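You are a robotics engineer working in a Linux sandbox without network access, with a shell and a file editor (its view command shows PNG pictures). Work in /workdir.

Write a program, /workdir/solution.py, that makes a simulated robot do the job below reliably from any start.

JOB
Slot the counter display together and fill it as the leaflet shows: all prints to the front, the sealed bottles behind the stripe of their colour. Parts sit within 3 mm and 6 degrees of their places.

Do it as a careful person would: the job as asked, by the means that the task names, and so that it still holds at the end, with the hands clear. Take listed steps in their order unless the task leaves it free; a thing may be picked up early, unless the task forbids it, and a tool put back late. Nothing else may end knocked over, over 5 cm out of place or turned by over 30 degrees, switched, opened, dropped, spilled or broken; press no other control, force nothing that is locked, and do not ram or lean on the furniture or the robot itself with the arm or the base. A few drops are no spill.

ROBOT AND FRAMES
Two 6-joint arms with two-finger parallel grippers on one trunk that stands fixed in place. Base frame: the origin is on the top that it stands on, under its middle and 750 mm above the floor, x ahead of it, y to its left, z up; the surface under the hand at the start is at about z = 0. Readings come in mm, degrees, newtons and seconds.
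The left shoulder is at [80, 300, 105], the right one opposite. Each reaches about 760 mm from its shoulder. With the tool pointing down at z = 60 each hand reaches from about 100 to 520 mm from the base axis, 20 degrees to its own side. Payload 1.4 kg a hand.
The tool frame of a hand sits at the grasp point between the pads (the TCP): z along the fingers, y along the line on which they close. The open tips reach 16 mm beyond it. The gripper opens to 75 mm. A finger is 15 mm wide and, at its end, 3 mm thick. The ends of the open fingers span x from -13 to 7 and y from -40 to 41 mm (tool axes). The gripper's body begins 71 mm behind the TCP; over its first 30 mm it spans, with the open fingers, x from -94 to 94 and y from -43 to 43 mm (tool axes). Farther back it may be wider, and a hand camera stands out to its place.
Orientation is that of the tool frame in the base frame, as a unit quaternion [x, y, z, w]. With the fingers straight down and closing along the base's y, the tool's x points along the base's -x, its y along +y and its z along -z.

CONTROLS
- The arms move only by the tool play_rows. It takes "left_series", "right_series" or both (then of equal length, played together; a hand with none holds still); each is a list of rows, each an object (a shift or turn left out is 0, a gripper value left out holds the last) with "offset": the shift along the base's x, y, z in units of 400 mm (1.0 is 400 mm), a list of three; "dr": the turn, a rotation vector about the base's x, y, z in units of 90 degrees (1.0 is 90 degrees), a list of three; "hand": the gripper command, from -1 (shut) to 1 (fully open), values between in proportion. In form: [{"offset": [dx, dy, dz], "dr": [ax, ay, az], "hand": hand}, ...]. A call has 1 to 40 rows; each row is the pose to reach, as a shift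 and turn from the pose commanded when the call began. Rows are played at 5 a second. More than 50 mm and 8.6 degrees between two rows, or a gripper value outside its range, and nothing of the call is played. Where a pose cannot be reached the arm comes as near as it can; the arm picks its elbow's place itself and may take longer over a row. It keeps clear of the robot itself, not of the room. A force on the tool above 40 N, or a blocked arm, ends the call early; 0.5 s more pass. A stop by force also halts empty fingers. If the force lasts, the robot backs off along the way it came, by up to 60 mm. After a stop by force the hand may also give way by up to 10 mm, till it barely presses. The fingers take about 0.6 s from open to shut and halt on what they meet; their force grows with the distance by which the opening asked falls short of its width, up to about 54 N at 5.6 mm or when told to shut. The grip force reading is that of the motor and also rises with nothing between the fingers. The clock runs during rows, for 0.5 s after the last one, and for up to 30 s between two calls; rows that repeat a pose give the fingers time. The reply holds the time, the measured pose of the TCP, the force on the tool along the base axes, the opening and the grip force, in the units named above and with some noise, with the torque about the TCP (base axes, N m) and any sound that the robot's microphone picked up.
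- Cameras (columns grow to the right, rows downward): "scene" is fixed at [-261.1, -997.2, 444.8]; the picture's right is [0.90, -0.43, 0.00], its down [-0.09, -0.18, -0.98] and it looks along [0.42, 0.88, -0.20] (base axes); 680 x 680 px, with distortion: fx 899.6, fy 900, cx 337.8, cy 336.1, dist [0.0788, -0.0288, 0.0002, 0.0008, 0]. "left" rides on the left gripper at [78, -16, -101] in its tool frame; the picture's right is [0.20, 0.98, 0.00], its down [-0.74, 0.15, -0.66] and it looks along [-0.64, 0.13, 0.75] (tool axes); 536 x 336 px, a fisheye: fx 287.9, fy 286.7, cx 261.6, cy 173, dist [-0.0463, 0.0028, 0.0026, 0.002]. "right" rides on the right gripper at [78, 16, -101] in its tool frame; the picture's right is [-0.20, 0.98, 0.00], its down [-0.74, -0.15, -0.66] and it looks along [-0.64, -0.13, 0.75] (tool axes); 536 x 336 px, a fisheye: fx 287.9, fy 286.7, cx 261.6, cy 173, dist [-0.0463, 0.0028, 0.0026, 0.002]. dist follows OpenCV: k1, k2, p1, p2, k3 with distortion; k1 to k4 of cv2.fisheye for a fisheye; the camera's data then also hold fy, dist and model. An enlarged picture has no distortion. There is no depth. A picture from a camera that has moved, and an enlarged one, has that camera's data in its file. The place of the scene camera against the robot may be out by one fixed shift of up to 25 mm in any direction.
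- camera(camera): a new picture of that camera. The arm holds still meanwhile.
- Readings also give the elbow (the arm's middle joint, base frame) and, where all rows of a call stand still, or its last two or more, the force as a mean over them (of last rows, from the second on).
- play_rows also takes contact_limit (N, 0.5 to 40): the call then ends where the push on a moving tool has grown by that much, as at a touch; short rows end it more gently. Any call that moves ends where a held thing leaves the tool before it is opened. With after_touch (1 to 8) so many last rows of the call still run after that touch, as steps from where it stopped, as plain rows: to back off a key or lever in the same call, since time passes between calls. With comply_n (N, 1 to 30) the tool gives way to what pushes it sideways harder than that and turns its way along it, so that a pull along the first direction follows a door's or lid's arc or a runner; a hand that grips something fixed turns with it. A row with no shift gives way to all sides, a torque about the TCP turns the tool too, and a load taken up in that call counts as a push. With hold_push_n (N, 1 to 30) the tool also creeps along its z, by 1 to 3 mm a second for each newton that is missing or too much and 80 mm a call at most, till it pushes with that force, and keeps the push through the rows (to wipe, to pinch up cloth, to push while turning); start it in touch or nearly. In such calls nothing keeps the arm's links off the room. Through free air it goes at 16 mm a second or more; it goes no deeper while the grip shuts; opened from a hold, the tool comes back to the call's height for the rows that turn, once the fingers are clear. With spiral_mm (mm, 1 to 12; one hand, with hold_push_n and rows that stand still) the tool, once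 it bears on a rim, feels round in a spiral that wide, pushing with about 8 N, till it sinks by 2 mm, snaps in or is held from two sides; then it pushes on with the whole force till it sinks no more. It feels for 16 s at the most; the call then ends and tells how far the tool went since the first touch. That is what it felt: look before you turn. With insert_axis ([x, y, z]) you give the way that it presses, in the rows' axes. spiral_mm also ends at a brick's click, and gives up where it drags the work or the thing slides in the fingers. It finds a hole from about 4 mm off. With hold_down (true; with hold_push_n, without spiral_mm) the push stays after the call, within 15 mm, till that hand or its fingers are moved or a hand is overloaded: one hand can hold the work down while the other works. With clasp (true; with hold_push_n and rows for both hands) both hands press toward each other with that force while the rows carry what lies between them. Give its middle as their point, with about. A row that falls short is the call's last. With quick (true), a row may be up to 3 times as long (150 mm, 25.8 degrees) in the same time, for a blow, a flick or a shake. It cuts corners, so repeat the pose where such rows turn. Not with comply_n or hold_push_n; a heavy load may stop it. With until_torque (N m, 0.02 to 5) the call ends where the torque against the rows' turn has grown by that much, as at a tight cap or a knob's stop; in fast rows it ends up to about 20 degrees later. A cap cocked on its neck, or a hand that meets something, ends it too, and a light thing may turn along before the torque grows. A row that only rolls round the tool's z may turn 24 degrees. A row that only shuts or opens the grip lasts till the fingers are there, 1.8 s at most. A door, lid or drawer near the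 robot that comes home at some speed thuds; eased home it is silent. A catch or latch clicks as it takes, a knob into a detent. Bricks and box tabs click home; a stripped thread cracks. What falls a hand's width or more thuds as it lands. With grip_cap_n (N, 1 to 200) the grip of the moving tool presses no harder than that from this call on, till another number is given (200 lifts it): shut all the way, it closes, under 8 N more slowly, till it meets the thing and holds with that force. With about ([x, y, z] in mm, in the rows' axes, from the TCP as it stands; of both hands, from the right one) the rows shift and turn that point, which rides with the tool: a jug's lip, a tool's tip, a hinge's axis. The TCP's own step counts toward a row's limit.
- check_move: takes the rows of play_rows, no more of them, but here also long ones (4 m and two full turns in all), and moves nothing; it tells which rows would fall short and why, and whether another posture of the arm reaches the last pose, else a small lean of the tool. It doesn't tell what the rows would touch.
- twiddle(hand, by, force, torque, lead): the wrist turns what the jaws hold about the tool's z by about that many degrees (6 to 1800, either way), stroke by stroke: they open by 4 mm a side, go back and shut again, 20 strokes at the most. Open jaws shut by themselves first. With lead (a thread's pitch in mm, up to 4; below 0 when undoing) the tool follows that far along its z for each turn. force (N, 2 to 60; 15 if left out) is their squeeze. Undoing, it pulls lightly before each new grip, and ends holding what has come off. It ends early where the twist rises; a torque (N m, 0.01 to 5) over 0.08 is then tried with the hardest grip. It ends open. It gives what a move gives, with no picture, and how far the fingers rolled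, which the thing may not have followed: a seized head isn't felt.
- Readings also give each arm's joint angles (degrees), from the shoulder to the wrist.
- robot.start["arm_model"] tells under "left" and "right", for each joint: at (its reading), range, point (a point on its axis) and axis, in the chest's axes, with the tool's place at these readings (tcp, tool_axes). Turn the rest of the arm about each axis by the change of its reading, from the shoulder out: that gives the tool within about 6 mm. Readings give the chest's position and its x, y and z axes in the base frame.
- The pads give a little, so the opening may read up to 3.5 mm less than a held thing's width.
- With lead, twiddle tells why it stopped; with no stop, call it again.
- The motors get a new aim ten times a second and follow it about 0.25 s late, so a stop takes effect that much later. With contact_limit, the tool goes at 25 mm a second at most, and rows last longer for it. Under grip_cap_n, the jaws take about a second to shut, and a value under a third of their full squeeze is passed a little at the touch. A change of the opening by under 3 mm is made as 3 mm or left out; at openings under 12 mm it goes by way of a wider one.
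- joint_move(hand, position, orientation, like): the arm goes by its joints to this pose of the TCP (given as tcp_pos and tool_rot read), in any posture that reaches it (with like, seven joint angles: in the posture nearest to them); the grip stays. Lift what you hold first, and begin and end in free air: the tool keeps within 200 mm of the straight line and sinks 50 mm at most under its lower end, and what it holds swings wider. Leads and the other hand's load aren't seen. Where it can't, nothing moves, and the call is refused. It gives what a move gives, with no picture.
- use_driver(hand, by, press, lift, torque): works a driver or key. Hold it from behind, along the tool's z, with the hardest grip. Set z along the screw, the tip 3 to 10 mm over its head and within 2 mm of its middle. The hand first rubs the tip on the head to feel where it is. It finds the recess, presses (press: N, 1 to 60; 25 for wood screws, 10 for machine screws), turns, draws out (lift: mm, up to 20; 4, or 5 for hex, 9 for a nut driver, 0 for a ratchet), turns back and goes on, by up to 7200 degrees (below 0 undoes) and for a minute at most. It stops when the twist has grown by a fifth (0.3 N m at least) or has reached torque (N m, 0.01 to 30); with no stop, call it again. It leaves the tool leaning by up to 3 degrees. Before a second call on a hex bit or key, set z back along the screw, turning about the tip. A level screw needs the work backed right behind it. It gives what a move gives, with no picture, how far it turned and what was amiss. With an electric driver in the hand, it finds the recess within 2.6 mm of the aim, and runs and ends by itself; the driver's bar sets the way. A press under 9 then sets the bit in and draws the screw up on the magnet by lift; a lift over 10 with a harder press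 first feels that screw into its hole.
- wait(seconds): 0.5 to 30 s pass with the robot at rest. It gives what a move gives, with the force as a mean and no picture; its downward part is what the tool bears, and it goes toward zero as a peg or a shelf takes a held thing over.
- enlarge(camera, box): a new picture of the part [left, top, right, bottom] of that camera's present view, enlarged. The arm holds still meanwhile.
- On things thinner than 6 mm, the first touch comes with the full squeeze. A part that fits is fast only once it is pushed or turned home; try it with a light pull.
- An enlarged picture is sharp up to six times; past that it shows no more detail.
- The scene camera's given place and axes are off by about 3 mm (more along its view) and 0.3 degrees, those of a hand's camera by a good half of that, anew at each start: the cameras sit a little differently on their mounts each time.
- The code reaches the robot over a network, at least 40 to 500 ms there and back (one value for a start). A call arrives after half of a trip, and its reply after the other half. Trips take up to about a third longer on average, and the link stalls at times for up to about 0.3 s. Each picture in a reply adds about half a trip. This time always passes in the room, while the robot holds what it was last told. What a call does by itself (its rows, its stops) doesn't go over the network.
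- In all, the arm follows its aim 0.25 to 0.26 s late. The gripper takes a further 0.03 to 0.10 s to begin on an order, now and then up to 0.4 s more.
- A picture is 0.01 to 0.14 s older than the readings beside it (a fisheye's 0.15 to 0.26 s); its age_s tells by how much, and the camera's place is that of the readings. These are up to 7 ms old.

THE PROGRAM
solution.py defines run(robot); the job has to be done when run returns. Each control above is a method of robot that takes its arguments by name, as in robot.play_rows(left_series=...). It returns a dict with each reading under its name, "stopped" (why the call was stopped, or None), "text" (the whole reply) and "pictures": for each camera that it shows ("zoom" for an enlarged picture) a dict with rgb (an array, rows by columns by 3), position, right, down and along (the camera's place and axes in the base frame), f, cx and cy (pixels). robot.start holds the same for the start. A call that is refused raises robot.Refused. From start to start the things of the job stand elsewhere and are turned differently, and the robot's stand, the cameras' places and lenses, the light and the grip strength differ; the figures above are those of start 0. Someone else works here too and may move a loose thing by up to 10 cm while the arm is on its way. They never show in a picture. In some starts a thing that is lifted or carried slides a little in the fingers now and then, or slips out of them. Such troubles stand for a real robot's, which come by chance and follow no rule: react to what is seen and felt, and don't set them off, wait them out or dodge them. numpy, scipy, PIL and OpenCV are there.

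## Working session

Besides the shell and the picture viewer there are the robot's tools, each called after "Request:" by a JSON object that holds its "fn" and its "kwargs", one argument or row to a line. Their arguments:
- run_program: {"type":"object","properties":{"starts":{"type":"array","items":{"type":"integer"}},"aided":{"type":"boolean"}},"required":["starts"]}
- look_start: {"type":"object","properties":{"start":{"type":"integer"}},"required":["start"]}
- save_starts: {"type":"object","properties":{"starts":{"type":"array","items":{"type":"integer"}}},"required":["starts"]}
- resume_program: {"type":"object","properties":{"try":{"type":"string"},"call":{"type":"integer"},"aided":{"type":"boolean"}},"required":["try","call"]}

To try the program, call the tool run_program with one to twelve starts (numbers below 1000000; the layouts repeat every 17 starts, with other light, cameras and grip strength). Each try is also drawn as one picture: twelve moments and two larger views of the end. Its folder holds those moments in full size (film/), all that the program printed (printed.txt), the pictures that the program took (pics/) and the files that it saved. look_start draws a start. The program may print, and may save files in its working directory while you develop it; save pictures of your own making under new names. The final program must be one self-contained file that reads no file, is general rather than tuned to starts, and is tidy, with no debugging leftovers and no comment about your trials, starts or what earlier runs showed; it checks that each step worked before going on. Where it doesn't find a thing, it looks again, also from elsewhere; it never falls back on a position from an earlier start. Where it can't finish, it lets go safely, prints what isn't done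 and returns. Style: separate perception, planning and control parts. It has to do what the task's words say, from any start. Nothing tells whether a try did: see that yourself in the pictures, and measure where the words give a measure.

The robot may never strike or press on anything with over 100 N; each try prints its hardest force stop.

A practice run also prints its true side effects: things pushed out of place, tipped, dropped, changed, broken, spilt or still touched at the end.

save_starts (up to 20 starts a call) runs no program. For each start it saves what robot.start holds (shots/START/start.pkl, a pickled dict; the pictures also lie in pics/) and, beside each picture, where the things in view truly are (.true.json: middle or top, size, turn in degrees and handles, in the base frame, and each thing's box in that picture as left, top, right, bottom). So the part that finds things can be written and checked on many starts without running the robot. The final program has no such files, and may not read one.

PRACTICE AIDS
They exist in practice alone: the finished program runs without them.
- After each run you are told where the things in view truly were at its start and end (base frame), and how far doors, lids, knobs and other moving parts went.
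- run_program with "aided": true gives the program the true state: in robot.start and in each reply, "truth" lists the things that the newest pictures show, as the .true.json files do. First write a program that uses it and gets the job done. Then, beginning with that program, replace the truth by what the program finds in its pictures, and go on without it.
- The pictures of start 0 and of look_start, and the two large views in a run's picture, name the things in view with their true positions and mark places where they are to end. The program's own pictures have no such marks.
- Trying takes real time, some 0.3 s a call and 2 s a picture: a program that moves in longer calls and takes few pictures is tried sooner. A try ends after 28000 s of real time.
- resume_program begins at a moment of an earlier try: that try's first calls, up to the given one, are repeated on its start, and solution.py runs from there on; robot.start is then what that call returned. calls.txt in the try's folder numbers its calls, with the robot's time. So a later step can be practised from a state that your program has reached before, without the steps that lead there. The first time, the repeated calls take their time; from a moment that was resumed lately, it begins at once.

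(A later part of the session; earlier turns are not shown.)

Request:
{"fn": "run_program", "kwargs": {
  "starts": [60,61,62,63,64,65,66,67,68,69,70,71],
  "aided": true
}}

```text
start 60: the program ran to its end; ended at 1117 s after 598 calls; force stops 0; side effects: none; picture: runs/029_start60/film.png
truly, at the start (base frame, mm): price ticket middle [231.0, 38.0, 24.0], turned -90.0 degrees; short divider middle [263.0, 38.0, 33.0], turned -90.0 degrees; short divider middle [297.0, 38.0, 33.0], turned -90.0 degrees; long divider middle [332.0, 38.0, 33.0], turned -90.0 degrees; striped front board middle [366.0, 39.0, 34.0], turned -90.0 degrees; sloped side board middle [400.0, 39.0, 51.0], turned -90.0 degrees; sloped side board middle [434.0, 39.0, 51.0], turned -90.0 degrees; tall sign board middle [471.0, 39.0, 101.0], turned -90.0 degrees; sealed lemon spray middle [398.0, 468.0, 64.0], turned 0.0 degrees; sealed mint spray middle [266.0, 468.0, 64.0], turned 50.0 degrees; sealed rose spray middle [332.0, 402.0, 64.0], turned 100.0 degrees; sealed lemon spray middle [266.0, 402.0, 64.0], turned 150.0 degrees; sealed mint spray middle [457.0, 447.0, 60.0], turned 84.0 degrees; sealed rose spray middle [332.0, 468.0, 64.0], turned -110.0 degrees; dust cap middle [395.0, -248.0, 112.0], turned 40.0 degrees; black spray button middle [395.0, -248.0, 113.0], slid to -0.0 (shut 0.0, open 6.0)
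truly, at the end (base frame, mm): price ticket middle [221.0, 240.0, 28.0], turned -90.0 degrees; short divider middle [293.0, 217.0, 37.0], turned 0.0 degrees; short divider middle [293.0, 263.0, 37.0], turned 0.0 degrees; long divider middle [294.0, 240.0, 37.0], turned -90.0 degrees; striped front board middle [248.0, 240.0, 38.0], turned -90.0 degrees; sloped side board middle [294.0, 308.0, 55.0], turned 0.0 degrees; sloped side board middle [293.0, 172.0, 55.0], turned 0.0 degrees; tall sign board middle [338.0, 240.0, 105.0], turned -90.0 degrees; sealed lemon spray middle [271.0, 287.0, 80.0], turned 0.0 degrees; sealed mint spray middle [316.0, 239.0, 80.0], turned 0.0 degrees; sealed rose spray middle [316.0, 196.0, 80.0], turned -180.0 degrees; sealed lemon spray middle [315.0, 285.0, 80.0], turned 179.0 degrees; sealed mint spray middle [273.0, 239.0, 80.0], turned 180.0 degrees; sealed rose spray middle [273.0, 195.0, 80.0], turned 180.0 degrees; dust cap middle [395.0, -248.0, 112.0], turned 40.0 degrees; black spray button middle [395.0, -248.0, 113.0], slid to -0.0 (shut 0.0, open 6.0)
truly, parts that move: black spray button slides from 0 (shut) to 6 (open) mm: -0 at the start, -0 to -0 on the way, -0 at the end; white spray button slides from 0 (shut) to 6 (open) mm: -0 at the start, -0 to -0 on the way, -0 at the end
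The display is put together and filled.

start 61: the program ran to its end; ended at 889 s after 587 calls; force stops 0; side effects: none; picture: runs/029_start61/film.png
truly, at the start (base frame, mm): price ticket middle [234.0, 40.0, 24.0], turned -90.0 degrees; short divider middle [266.0, 40.0, 33.0], turned -90.0 degrees; short divider middle [300.0, 40.0, 33.0], turned -90.0 degrees; long divider middle [335.0, 40.0, 33.0], turned -90.0 degrees; striped front board middle [369.0, 40.0, 34.0], turned -90.0 degrees; sloped side board middle [403.0, 40.0, 51.0], turned -90.0 degrees; sloped side board middle [437.0, 40.0, 51.0], turned -90.0 degrees; tall sign board middle [474.0, 40.0, 101.0], turned -90.0 degrees; sealed lemon spray middle [379.0, 480.0, 64.0], turned -6.0 degrees; sealed mint spray middle [247.0, 493.0, 64.0], turned 44.0 degrees; sealed rose spray middle [378.0, 406.0, 64.0], turned 156.0 degrees; sealed lemon spray middle [255.0, 421.0, 64.0], turned -140.0 degrees; sealed mint spray middle [461.0, 327.0, 60.0], turned -147.0 degrees; sealed rose spray middle [313.0, 487.0, 64.0], turned -116.0 degrees; dust cap middle [395.0, -248.0, 112.0], turned 40.0 degrees; black spray button middle [395.0, -248.0, 113.0], slid to -0.0 (shut 0.0, open 6.0)
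truly, at the end (base frame, mm): price ticket middle [221.0, 241.0, 28.0], turned -90.0 degrees; short divider middle [293.0, 217.0, 37.0], turned 0.0 degrees; short divider middle [294.0, 263.0, 37.0], turned 0.0 degrees; long divider middle [294.0, 240.0, 37.0], turned -90.0 degrees; striped front board middle [248.0, 240.0, 38.0], turned -90.0 degrees; sloped side board middle [294.0, 309.0, 55.0], turned 0.0 degrees; sloped side board middle [294.0, 172.0, 55.0], turned 0.0 degrees; tall sign board middle [339.0, 240.0, 105.0], turned -90.0 degrees; sealed lemon spray middle [273.0, 285.0, 80.0], turned 0.0 degrees; sealed mint spray middle [272.0, 239.0, 80.0], turned 0.0 degrees; sealed rose spray middle [317.0, 194.0, 80.0], turned -180.0 degrees; sealed lemon spray middle [316.0, 285.0, 80.0], turned 180.0 degrees; sealed mint spray middle [317.0, 239.0, 80.0], turned 179.0 degrees; sealed rose spray middle [272.0, 195.0, 80.0], turned -180.0 degrees; dust cap middle [395.0, -248.0, 112.0], turned 40.0 degrees; black spray button middle [395.0, -248.0, 113.0], slid to -0.0 (shut 0.0, open 6.0)
truly, parts that move: black spray button slides from 0 (shut) to 6 (open) mm: -0 at the start, -0 to -0 on the way, -0 at the end
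The display is put together and filled.

start 62: the program ran to its end; ended at 1113 s after 694 calls; force stops 0; side effects: none; picture: runs/029_start62/film.png
truly, at the start (base frame, mm): price ticket middle [234.0, 40.0, 24.0], turned -90.0 degrees; short divider middle [266.0, 40.0, 33.0], turned -90.0 degrees; short divider middle [300.0, 40.0, 33.0], turned -90.0 degrees; long divider middle [335.0, 40.0, 33.0], turned -90.0 degrees; striped front board middle [369.0, 40.0, 34.0], turned -90.0 degrees; sloped side board middle [403.0, 40.0, 51.0], turned -90.0 degrees; sloped side board middle [437.0, 40.0, 51.0], turned -90.0 degrees; tall sign board middle [474.0, 40.0, 101.0], turned -90.0 degrees; sealed lemon spray middle [416.0, 473.0, 64.0], turned -4.0 degrees; sealed mint spray middle [284.0, 481.0, 64.0], turned 46.0 degrees; sealed rose spray middle [345.0, 411.0, 64.0], turned 96.0 degrees; sealed lemon spray middle [280.0, 416.0, 64.0], turned 146.0 degrees; sealed mint spray middle [411.0, 407.0, 64.0], turned -164.0 degrees; sealed rose spray middle [350.0, 477.0, 64.0], turned -114.0 degrees; dust cap middle [395.0, -248.0, 112.0], turned 40.0 degrees; black spray button middle [395.0, -248.0, 113.0], slid to -0.0 (shut 0.0, open 6.0)
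truly, at the end (base frame, mm): price ticket middle [223.0, 240.0, 28.0], turned -90.0 degrees; short divider middle [293.0, 217.0, 37.0], turned 0.0 degrees; short divider middle [293.0, 263.0, 37.0], turned 0.0 degrees; long divider middle [293.0, 240.0, 37.0], turned -90.0 degrees; striped front board middle [248.0, 240.0, 38.0], turned -90.0 degrees; sloped side board middle [293.0, 309.0, 55.0], turned 0.0 degrees; sloped side board middle [293.0, 172.0, 55.0], turned 0.0 degrees; tall sign board middle [339.0, 240.0, 105.0], turned -90.0 degrees; sealed lemon spray middle [272.0, 285.0, 80.0], turned 0.0 degrees; sealed mint spray middle [272.0, 241.0, 80.0], turned 0.0 degrees; sealed rose spray middle [271.0, 195.0, 80.0], turned 0.0 degrees; sealed lemon spray middle [316.0, 284.0, 80.0], turned 179.0 degrees; sealed mint spray middle [317.0, 239.0, 80.0], turned 179.0 degrees; sealed rose spray middle [317.0, 194.0, 80.0], turned 179.0 degrees; dust cap middle [395.0, -248.0, 112.0], turned 40.0 degrees; black spray button middle [395.0, -248.0, 113.0], slid to -0.0 (shut 0.0, open 6.0)
truly, parts that move: black spray button slides from 0 (shut) to 6 (open) mm: -0 at the start, -0 to -0 on the way, -0 at the end
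The display is put together and filled.

start 63: the program ran to its end; ended at 1214 s after 657 calls; force stops 0; side effects: none; picture: runs/029_start63/film.png
truly, at the start (base frame, mm): price ticket middle [234.0, 40.0, 24.0], turned -90.0 degrees; short divider middle [266.0, 40.0, 33.0], turned -90.0 degrees; short divider middle [300.0, 40.0, 33.0], turned -90.0 degrees; long divider middle [335.0, 40.0, 33.0], turned -90.0 degrees; striped front board middle [369.0, 40.0, 34.0], turned -90.0 degrees; sloped side board middle [403.0, 40.0, 51.0], turned -90.0 degrees; sloped side board middle [437.0, 40.0, 51.0], turned -90.0 degrees; tall sign board middle [474.0, 40.0, 101.0], turned -90.0 degrees; sealed lemon spray middle [415.0, 487.0, 64.0], turned 6.0 degrees; sealed mint spray middle [284.0, 474.0, 64.0], turned 56.0 degrees; sealed rose spray middle [356.0, 415.0, 64.0], turned 106.0 degrees; sealed lemon spray middle [290.0, 408.0, 64.0], turned 156.0 degrees; sealed mint spray middle [422.0, 421.0, 64.0], turned -154.0 degrees; sealed rose spray middle [349.0, 481.0, 64.0], turned -104.0 degrees; dust cap middle [395.0, -248.0, 112.0], turned 40.0 degrees; black spray button middle [395.0, -248.0, 113.0], slid to -0.0 (shut 0.0, open 6.0)
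truly, at the end (base frame, mm): price ticket middle [222.0, 239.0, 28.0], turned -90.0 degrees; short divider middle [293.0, 217.0, 37.0], turned -1.0 degrees; short divider middle [293.0, 262.0, 37.0], turned 0.0 degrees; long divider middle [293.0, 240.0, 37.0], turned -90.0 degrees; striped front board middle [248.0, 240.0, 38.0], turned -90.0 degrees; sloped side board middle [293.0, 308.0, 55.0], turned 0.0 degrees; sloped side board middle [293.0, 172.0, 55.0], turned 0.0 degrees; tall sign board middle [339.0, 240.0, 105.0], turned -90.0 degrees; sealed lemon spray middle [271.0, 285.0, 80.0], turned 179.0 degrees; sealed mint spray middle [271.0, 239.0, 80.0], turned 0.0 degrees; sealed rose spray middle [316.0, 195.0, 80.0], turned 1.0 degrees; sealed lemon spray middle [316.0, 285.0, 80.0], turned 179.0 degrees; sealed mint spray middle [316.0, 238.0, 80.0], turned 180.0 degrees; sealed rose spray middle [271.0, 196.0, 80.0], turned -180.0 degrees; dust cap middle [395.0, -248.0, 112.0], turned 40.0 degrees; black spray button middle [395.0, -248.0, 113.0], slid to -0.0 (shut 0.0, open 6.0)
truly, parts that move: black spray button slides from 0 (shut) to 6 (open) mm: -0 at the start, -0 to -0 on the way, -0 at the end
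The display is put together and filled.

start 64: the program ran to its end; ended at 948 s after 619 calls; force stops 0; side effects: none; picture: runs/029_start64/film.png
truly, at the start (base frame, mm): price ticket middle [234.0, 40.0, 24.0], turned -90.0 degrees; short divider middle [266.0, 40.0, 33.0], turned -90.0 degrees; short divider middle [300.0, 40.0, 33.0], turned -90.0 degrees; long divider middle [335.0, 40.0, 33.0], turned -90.0 degrees; striped front board middle [369.0, 40.0, 34.0], turned -90.0 degrees; sloped side board middle [403.0, 40.0, 51.0], turned -90.0 degrees; sloped side board middle [437.0, 40.0, 51.0], turned -90.0 degrees; tall sign board middle [474.0, 40.0, 101.0], turned -90.0 degrees; sealed lemon spray middle [388.0, 476.0, 64.0], turned -3.0 degrees; sealed mint spray middle [256.0, 483.0, 64.0], turned 47.0 degrees; sealed rose spray middle [318.0, 414.0, 64.0], turned 97.0 degrees; sealed lemon spray middle [252.0, 417.0, 64.0], turned 147.0 degrees; sealed mint spray middle [431.0, 331.0, 60.0], turned 128.0 degrees; sealed rose spray middle [322.0, 480.0, 64.0], turned -113.0 degrees; dust cap middle [395.0, -248.0, 112.0], turned 40.0 degrees; black spray button middle [395.0, -248.0, 113.0], slid to -0.0 (shut 0.0, open 6.0)
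truly, at the end (base frame, mm): price ticket middle [223.0, 240.0, 28.0], turned -90.0 degrees; short divider middle [293.0, 217.0, 37.0], turned 0.0 degrees; short divider middle [293.0, 262.0, 37.0], turned 0.0 degrees; long divider middle [293.0, 239.0, 37.0], turned -90.0 degrees; striped front board middle [247.0, 240.0, 38.0], turned -90.0 degrees; sloped side board middle [293.0, 308.0, 55.0], turned 0.0 degrees; sloped side board middle [293.0, 171.0, 55.0], turned 0.0 degrees; tall sign board middle [339.0, 240.0, 105.0], turned -90.0 degrees; sealed lemon spray middle [271.0, 284.0, 80.0], turned 0.0 degrees; sealed mint spray middle [316.0, 241.0, 80.0], turned -1.0 degrees; sealed rose spray middle [271.0, 195.0, 80.0], turned 0.0 degrees; sealed lemon spray middle [315.0, 285.0, 80.0], turned 179.0 degrees; sealed mint spray middle [272.0, 239.0, 80.0], turned 0.0 degrees; sealed rose spray middle [317.0, 194.0, 80.0], turned 180.0 degrees; dust cap middle [395.0, -248.0, 112.0], turned 40.0 degrees; black spray button middle [395.0, -248.0, 113.0], slid to -0.0 (shut 0.0, open 6.0)
truly, parts that move: black spray button slides from 0 (shut) to 6 (open) mm: -0 at the start, -0 to -0 on the way, -0 at the end; white spray button slides from 0 (shut) to 6 (open) mm: -0 at the start, -0 to -0 on the way, -0 at the end
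The display is put together and filled.

start 65: the program ran to its end; ended at 963 s after 587 calls; force stops 0; side effects: none; picture: runs/029_start65/film.png
truly, at the start (base frame, mm): price ticket middle [234.0, 40.0, 24.0], turned -90.0 degrees; short divider middle [266.0, 40.0, 33.0], turned -90.0 degrees; short divider middle [300.0, 40.0, 33.0], turned -90.0 degrees; long divider middle [335.0, 40.0, 33.0], turned -90.0 degrees; striped front board middle [369.0, 40.0, 34.0], turned -90.0 degrees; sloped side board middle [403.0, 40.0, 51.0], turned -90.0 degrees; sloped side board middle [437.0, 40.0, 51.0], turned -90.0 degrees; tall sign board middle [474.0, 40.0, 101.0], turned -90.0 degrees; sealed lemon spray middle [431.0, 462.0, 64.0], turned -9.0 degrees; sealed mint spray middle [301.0, 484.0, 64.0], turned 41.0 degrees; sealed rose spray middle [355.0, 408.0, 64.0], turned 91.0 degrees; sealed lemon spray middle [290.0, 419.0, 64.0], turned 141.0 degrees; sealed mint spray middle [416.0, 339.0, 60.0], turned -77.0 degrees; sealed rose spray middle [366.0, 473.0, 64.0], turned -119.0 degrees; dust cap middle [395.0, -248.0, 112.0], turned 40.0 degrees; black spray button middle [395.0, -248.0, 113.0], slid to -0.0 (shut 0.0, open 6.0)
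truly, at the end (base frame, mm): price ticket middle [223.0, 240.0, 28.0], turned -90.0 degrees; short divider middle [293.0, 217.0, 37.0], turned 0.0 degrees; short divider middle [293.0, 262.0, 37.0], turned 0.0 degrees; long divider middle [293.0, 240.0, 37.0], turned -90.0 degrees; striped front board middle [248.0, 240.0, 38.0], turned -90.0 degrees; sloped side board middle [293.0, 308.0, 55.0], turned 0.0 degrees; sloped side board middle [293.0, 172.0, 55.0], turned 0.0 degrees; tall sign board middle [339.0, 240.0, 105.0], turned -90.0 degrees; sealed lemon spray middle [272.0, 284.0, 80.0], turned -1.0 degrees; sealed mint spray middle [272.0, 240.0, 80.0], turned -1.0 degrees; sealed rose spray middle [272.0, 196.0, 80.0], turned 0.0 degrees; sealed lemon spray middle [316.0, 284.0, 80.0], turned 179.0 degrees; sealed mint spray middle [316.0, 238.0, 80.0], turned -2.0 degrees; sealed rose spray middle [316.0, 194.0, 80.0], turned 180.0 degrees; dust cap middle [395.0, -248.0, 112.0], turned 40.0 degrees; black spray button middle [395.0, -248.0, 113.0], slid to -0.0 (shut 0.0, open 6.0)
truly, parts that move: black spray button slides from 0 (shut) to 6 (open) mm: -0 at the start, -0 to -0 on the way, -0 at the end; white spray button slides from 0 (shut) to 6 (open) mm: -0 at the start, -0 to -0 on the way, -0 at the end
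The display is put together and filled.

start 66: the program ran to its end; ended at 895 s after 532 calls; force stops 0; side effects: none; picture: runs/029_start66/film.png
truly, at the start (base frame, mm): price ticket middle [234.0, 40.0, 24.0], turned -90.0 degrees; short divider middle [266.0, 40.0, 33.0], turned -90.0 degrees; short divider middle [300.0, 40.0, 33.0], turned -90.0 degrees; long divider middle [335.0, 40.0, 33.0], turned -90.0 degrees; striped front board middle [369.0, 40.0, 34.0], turned -90.0 degrees; sloped side board middle [403.0, 40.0, 51.0], turned -90.0 degrees; sloped side board middle [437.0, 40.0, 51.0], turned -90.0 degrees; tall sign board middle [474.0, 40.0, 101.0], turned -90.0 degrees; sealed lemon spray middle [431.0, 494.0, 64.0], turned 4.0 degrees; sealed mint spray middle [300.0, 485.0, 64.0], turned 54.0 degrees; sealed rose spray middle [370.0, 424.0, 64.0], turned 104.0 degrees; sealed lemon spray middle [453.0, 335.0, 60.0], turned -35.0 degrees; sealed mint spray middle [436.0, 428.0, 64.0], turned -156.0 degrees; sealed rose spray middle [366.0, 489.0, 64.0], turned -106.0 degrees; dust cap middle [395.0, -248.0, 112.0], turned 40.0 degrees; black spray button middle [395.0, -248.0, 113.0], slid to -0.0 (shut 0.0, open 6.0)
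truly, at the end (base frame, mm): price ticket middle [223.0, 240.0, 28.0], turned -90.0 degrees; short divider middle [293.0, 217.0, 37.0], turned -1.0 degrees; short divider middle [293.0, 262.0, 37.0], turned 0.0 degrees; long divider middle [294.0, 240.0, 37.0], turned -90.0 degrees; striped front board middle [248.0, 240.0, 38.0], turned -90.0 degrees; sloped side board middle [293.0, 308.0, 55.0], turned 0.0 degrees; sloped side board middle [293.0, 172.0, 55.0], turned 0.0 degrees; tall sign board middle [339.0, 240.0, 105.0], turned -90.0 degrees; sealed lemon spray middle [273.0, 285.0, 80.0], turned -1.0 degrees; sealed mint spray middle [315.0, 239.0, 80.0], turned -1.0 degrees; sealed rose spray middle [273.0, 196.0, 80.0], turned -180.0 degrees; sealed lemon spray middle [316.0, 287.0, 80.0], turned -1.0 degrees; sealed mint spray middle [272.0, 240.0, 80.0], turned 179.0 degrees; sealed rose spray middle [317.0, 195.0, 80.0], turned -180.0 degrees; dust cap middle [395.0, -248.0, 112.0], turned 40.0 degrees; black spray button middle [395.0, -248.0, 113.0], slid to -0.0 (shut 0.0, open 6.0)
truly, parts that move: black spray button slides from 0 (shut) to 6 (open) mm: -0 at the start, -0 to -0 on the way, -0 at the end; white spray button slides from 0 (shut) to 6 (open) mm: -0 at the start, -0 to -0 on the way, -0 at the end; pink spray button slides from 0 (shut) to 6 (open) mm: -0 at the start, -0 to -0 on the way, -0 at the end
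The display is put together and filled.

start 67: the program ran to its end; ended at 438 s after 294 calls; force stops 0; side effects: none; picture: runs/029_start67/film.png
truly, at the start (base frame, mm): price ticket middle [234.0, 40.0, 24.0], turned -90.0 degrees; short divider middle [266.0, 40.0, 33.0], turned -90.0 degrees; short divider middle [300.0, 40.0, 33.0], turned -90.0 degrees; long divider middle [335.0, 40.0, 33.0], turned -90.0 degrees; striped front board middle [369.0, 40.0, 34.0], turned -90.0 degrees; sloped side board middle [403.0, 40.0, 51.0], turned -90.0 degrees; sloped side board middle [437.0, 40.0, 51.0], turned -90.0 degrees; tall sign board middle [474.0, 40.0, 101.0], turned -90.0 degrees; sealed lemon spray middle [384.0, 482.0, 64.0], turned 0.0 degrees; sealed mint spray middle [252.0, 482.0, 64.0], turned 50.0 degrees; sealed rose spray middle [318.0, 416.0, 64.0], turned 100.0 degrees; sealed lemon spray middle [430.0, 334.0, 60.0], turned 18.0 degrees; sealed mint spray middle [463.0, 453.0, 60.0], turned 174.0 degrees; sealed rose spray middle [318.0, 482.0, 64.0], turned -110.0 degrees; dust cap middle [395.0, -248.0, 112.0], turned 40.0 degrees; black spray button middle [395.0, -248.0, 113.0], slid to -0.0 (shut 0.0, open 6.0)
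truly, at the end (base frame, mm): price ticket middle [233.0, 40.0, 24.0], turned -90.0 degrees; short divider middle [294.0, 218.0, 37.0], turned 0.0 degrees; short divider middle [294.0, 263.0, 37.0], turned 0.0 degrees; long divider middle [294.0, 240.0, 37.0], turned -90.0 degrees; striped front board middle [248.0, 240.0, 38.0], turned -90.0 degrees; sloped side board middle [293.0, 308.0, 55.0], turned 0.0 degrees; sloped side board middle [293.0, 172.0, 55.0], turned 0.0 degrees; tall sign board middle [472.0, 38.0, 101.0], turned -90.0 degrees; sealed lemon spray middle [384.0, 482.0, 64.0], turned 0.0 degrees; sealed mint spray middle [252.0, 482.0, 64.0], turned 50.0 degrees; sealed rose spray middle [318.0, 416.0, 64.0], turned 100.0 degrees; sealed lemon spray middle [430.0, 334.0, 60.0], turned 18.0 degrees; sealed mint spray middle [463.0, 453.0, 60.0], turned 174.0 degrees; sealed rose spray middle [318.0, 482.0, 64.0], turned -110.0 degrees; display base middle [283.0, 240.0, 26.0], turned -90.0 degrees; drip tray middle [475.0, -260.0, 9.0], turned 0.0 degrees
truly, parts that move: black spray button slides from 0 (shut) to 6 (open) mm: -0 at the start, -0 to -0 on the way, -0 at the end; white spray button slides from 0 (shut) to 6 (open) mm: -0 at the start, -0 to -0 on the way, -0 at the end
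Could not fit the front board: it does not sit in its place.
Not done: fit the front board; put in bottle 1 of 6; put in bottle 2 of 6; put in bottle 3 of 6; put in bottle 4 of 6; put in bottle 5 of 6; put in bottle 6 of 6; fit the sign; fit the price ticket; stand the price ticket upright

start 68: the program ran to its end; ended at 856 s after 554 calls; force stops 0; side effects: none; picture: runs/029_start68/film.png
truly, at the start (base frame, mm): price ticket middle [234.0, 40.0, 24.0], turned -90.0 degrees; short divider middle [266.0, 40.0, 33.0], turned -90.0 degrees; short divider middle [300.0, 40.0, 33.0], turned -90.0 degrees; long divider middle [335.0, 40.0, 33.0], turned -90.0 degrees; striped front board middle [369.0, 40.0, 34.0], turned -90.0 degrees; sloped side board middle [403.0, 40.0, 51.0], turned -90.0 degrees; sloped side board middle [437.0, 40.0, 51.0], turned -90.0 degrees; tall sign board middle [474.0, 40.0, 101.0], turned -90.0 degrees; sealed lemon spray middle [402.0, 499.0, 64.0], turned 8.0 degrees; sealed mint spray middle [271.0, 480.0, 64.0], turned 58.0 degrees; sealed rose spray middle [346.0, 425.0, 64.0], turned 108.0 degrees; sealed lemon spray middle [281.0, 415.0, 64.0], turned 158.0 degrees; sealed mint spray middle [411.0, 434.0, 64.0], turned -152.0 degrees; sealed rose spray middle [337.0, 490.0, 64.0], turned -102.0 degrees; dust cap middle [395.0, -248.0, 112.0], turned 40.0 degrees; black spray button middle [395.0, -248.0, 113.0], slid to -0.0 (shut 0.0, open 6.0)
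truly, at the end (base frame, mm): price ticket middle [223.0, 240.0, 28.0], turned -90.0 degrees; short divider middle [293.0, 218.0, 37.0], turned -1.0 degrees; short divider middle [292.0, 263.0, 37.0], turned 0.0 degrees; long divider middle [293.0, 241.0, 37.0], turned -90.0 degrees; striped front board middle [247.0, 240.0, 38.0], turned -90.0 degrees; sloped side board middle [293.0, 309.0, 55.0], turned 0.0 degrees; sloped side board middle [293.0, 172.0, 55.0], turned 0.0 degrees; tall sign board middle [339.0, 241.0, 105.0], turned -90.0 degrees; sealed lemon spray middle [316.0, 285.0, 80.0], turned -1.0 degrees; sealed mint spray middle [272.0, 240.0, 80.0], turned -1.0 degrees; sealed rose spray middle [316.0, 195.0, 80.0], turned -1.0 degrees; sealed lemon spray middle [272.0, 285.0, 80.0], turned 179.0 degrees; sealed mint spray middle [315.0, 241.0, 80.0], turned 180.0 degrees; sealed rose spray middle [272.0, 197.0, 80.0], turned 180.0 degrees; dust cap middle [395.0, -248.0, 112.0], turned 40.0 degrees; black spray button middle [395.0, -248.0, 113.0], slid to -0.0 (shut 0.0, open 6.0)
truly, parts that move: black spray button slides from 0 (shut) to 6 (open) mm: -0 at the start, -0 to -0 on the way, -0 at the end; white spray button slides from 0 (shut) to 6 (open) mm: -0 at the start, -0 to -0 on the way, -0 at the end
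The display is put together and filled.

start 69: the program ran to its end; ended at 1032 s after 579 calls; force stops 0; side effects: none; picture: runs/029_start69/film.png
truly, at the start (base frame, mm): price ticket middle [234.0, 40.0, 24.0], turned -90.0 degrees; short divider middle [266.0, 40.0, 33.0], turned -90.0 degrees; short divider middle [300.0, 40.0, 33.0], turned -90.0 degrees; long divider middle [335.0, 40.0, 33.0], turned -90.0 degrees; striped front board middle [369.0, 40.0, 34.0], turned -90.0 degrees; sloped side board middle [403.0, 40.0, 51.0], turned -90.0 degrees; sloped side board middle [437.0, 40.0, 51.0], turned -90.0 degrees; tall sign board middle [474.0, 40.0, 101.0], turned -90.0 degrees; sealed lemon spray middle [413.0, 478.0, 64.0], turned -5.0 degrees; sealed mint spray middle [282.0, 489.0, 64.0], turned 45.0 degrees; sealed rose spray middle [396.0, 405.0, 64.0], turned 89.0 degrees; sealed lemon spray middle [322.0, 411.0, 64.0], turned -25.0 degrees; sealed mint spray middle [411.0, 326.0, 60.0], turned 114.0 degrees; sealed rose spray middle [348.0, 483.0, 64.0], turned -115.0 degrees; dust cap middle [395.0, -248.0, 112.0], turned 40.0 degrees; black spray button middle [395.0, -248.0, 113.0], slid to -0.0 (shut 0.0, open 6.0)
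truly, at the end (base frame, mm): price ticket middle [223.0, 239.0, 28.0], turned -90.0 degrees; short divider middle [293.0, 218.0, 37.0], turned 0.0 degrees; short divider middle [293.0, 262.0, 37.0], turned 0.0 degrees; long divider middle [294.0, 240.0, 37.0], turned -90.0 degrees; striped front board middle [248.0, 239.0, 38.0], turned -90.0 degrees; sloped side board middle [293.0, 308.0, 55.0], turned 0.0 degrees; sloped side board middle [293.0, 172.0, 55.0], turned 0.0 degrees; tall sign board middle [339.0, 240.0, 105.0], turned -90.0 degrees; sealed lemon spray middle [317.0, 285.0, 80.0], turned -2.0 degrees; sealed mint spray middle [317.0, 240.0, 80.0], turned -1.0 degrees; sealed rose spray middle [273.0, 195.0, 80.0], turned 0.0 degrees; sealed lemon spray middle [272.0, 284.0, 80.0], turned -1.0 degrees; sealed mint spray middle [273.0, 241.0, 80.0], turned 179.0 degrees; sealed rose spray middle [317.0, 194.0, 80.0], turned -180.0 degrees; dust cap middle [395.0, -248.0, 112.0], turned 40.0 degrees; black spray button middle [395.0, -248.0, 113.0], slid to -0.0 (shut 0.0, open 6.0)
truly, parts that move: black spray button slides from 0 (shut) to 6 (open) mm: -0 at the start, -0 to -0 on the way, -0 at the end; white spray button slides from 0 (shut) to 6 (open) mm: -0 at the start, -0 to -0 on the way, -0 at the end
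The display is put together and filled.

start 70: the program ran to its end; ended at 1059 s after 542 calls; force stops 0; side effects: none; picture: runs/029_start70/film.png
truly, at the start (base frame, mm): price ticket middle [234.0, 90.0, 24.0], turned -90.0 degrees; short divider middle [266.0, 90.0, 33.0], turned -90.0 degrees; short divider middle [300.0, 90.0, 33.0], turned -90.0 degrees; long divider middle [335.0, 90.0, 33.0], turned -90.0 degrees; striped front board middle [369.0, 90.0, 34.0], turned -90.0 degrees; sloped side board middle [403.0, 90.0, 51.0], turned -90.0 degrees; sloped side board middle [437.0, 90.0, 51.0], turned -90.0 degrees; tall sign board middle [474.0, 90.0, 101.0], turned -90.0 degrees; sealed lemon spray middle [355.0, 531.0, 64.0], turned 8.0 degrees; sealed mint spray middle [225.0, 512.0, 64.0], turned 58.0 degrees; sealed rose spray middle [300.0, 457.0, 64.0], turned 108.0 degrees; sealed lemon spray middle [234.0, 447.0, 64.0], turned 158.0 degrees; sealed mint spray middle [459.0, 425.0, 60.0], turned 144.0 degrees; sealed rose spray middle [290.0, 522.0, 64.0], turned -102.0 degrees; dust cap middle [395.0, -198.0, 112.0], turned 40.0 degrees; black spray button middle [395.0, -198.0, 113.0], slid to -0.0 (shut 0.0, open 6.0)
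truly, at the end (base frame, mm): price ticket middle [223.0, 290.0, 28.0], turned -90.0 degrees; short divider middle [292.0, 267.0, 37.0], turned 0.0 degrees; short divider middle [292.0, 312.0, 37.0], turned 0.0 degrees; long divider middle [293.0, 290.0, 37.0], turned -90.0 degrees; striped front board middle [247.0, 290.0, 38.0], turned -90.0 degrees; sloped side board middle [293.0, 359.0, 55.0], turned 0.0 degrees; sloped side board middle [293.0, 222.0, 55.0], turned 0.0 degrees; tall sign board middle [337.0, 290.0, 105.0], turned -90.0 degrees; sealed lemon spray middle [315.0, 335.0, 80.0], turned -1.0 degrees; sealed mint spray middle [270.0, 290.0, 80.0], turned -1.0 degrees; sealed rose spray middle [270.0, 246.0, 80.0], turned 0.0 degrees; sealed lemon spray middle [272.0, 335.0, 80.0], turned 179.0 degrees; sealed mint spray middle [314.0, 289.0, 80.0], turned 179.0 degrees; sealed rose spray middle [314.0, 246.0, 80.0], turned -179.0 degrees; dust cap middle [395.0, -198.0, 112.0], turned 40.0 degrees; black spray button middle [395.0, -198.0, 113.0], slid to -0.0 (shut 0.0, open 6.0)
truly, parts that move: black spray button slides from 0 (shut) to 6 (open) mm: -0 at the start, -0 to -0 on the way, -0 at the end
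The display is put together and filled.

start 71: the program ran to its end; ended at 1073 s after 602 calls; force stops 0; side effects: none; picture: runs/029_start71/film.png
truly, at the start (base frame, mm): price ticket middle [234.0, 40.0, 24.0], turned -90.0 degrees; short divider middle [266.0, 40.0, 33.0], turned -90.0 degrees; short divider middle [300.0, 40.0, 33.0], turned -90.0 degrees; long divider middle [335.0, 40.0, 33.0], turned -90.0 degrees; striped front board middle [369.0, 40.0, 34.0], turned -90.0 degrees; sloped side board middle [403.0, 40.0, 51.0], turned -90.0 degrees; sloped side board middle [437.0, 40.0, 51.0], turned -90.0 degrees; tall sign board middle [474.0, 40.0, 101.0], turned -90.0 degrees; sealed lemon spray middle [367.0, 481.0, 64.0], turned -2.0 degrees; sealed mint spray middle [235.0, 486.0, 64.0], turned 48.0 degrees; sealed rose spray middle [299.0, 418.0, 64.0], turned 98.0 degrees; sealed lemon spray middle [422.0, 325.0, 60.0], turned 22.0 degrees; sealed mint spray middle [365.0, 415.0, 64.0], turned -162.0 degrees; sealed rose spray middle [301.0, 484.0, 64.0], turned -112.0 degrees; dust cap middle [395.0, -248.0, 112.0], turned 40.0 degrees; black spray button middle [395.0, -248.0, 113.0], slid to -0.0 (shut 0.0, open 6.0)
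truly, at the end (base frame, mm): price ticket middle [223.0, 239.0, 28.0], turned -90.0 degrees; short divider middle [292.0, 218.0, 37.0], turned 0.0 degrees; short divider middle [292.0, 263.0, 37.0], turned 0.0 degrees; long divider middle [293.0, 241.0, 37.0], turned -90.0 degrees; striped front board middle [247.0, 240.0, 38.0], turned -90.0 degrees; sloped side board middle [293.0, 308.0, 55.0], turned 0.0 degrees; sloped side board middle [293.0, 172.0, 55.0], turned 0.0 degrees; tall sign board middle [337.0, 240.0, 105.0], turned -90.0 degrees; sealed lemon spray middle [316.0, 286.0, 80.0], turned -1.0 degrees; sealed mint spray middle [272.0, 240.0, 80.0], turned 0.0 degrees; sealed rose spray middle [315.0, 195.0, 80.0], turned 1.0 degrees; sealed lemon spray middle [272.0, 285.0, 80.0], turned -1.0 degrees; sealed mint spray middle [315.0, 240.0, 80.0], turned -180.0 degrees; sealed rose spray middle [272.0, 195.0, 80.0], turned 1.0 degrees; dust cap middle [395.0, -248.0, 112.0], turned 40.0 degrees; black spray button middle [395.0, -248.0, 113.0], slid to -0.0 (shut 0.0, open 6.0)
truly, parts that move: black spray button slides from 0 (shut) to 6 (open) mm: -0 at the start, -0 to -0 on the way, -0 at the end; white spray button slides from 0 (shut) to 6 (open) mm: -0 at the start, -0 to -0 on the way, -0 at the end
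The display is put together and filled.
```

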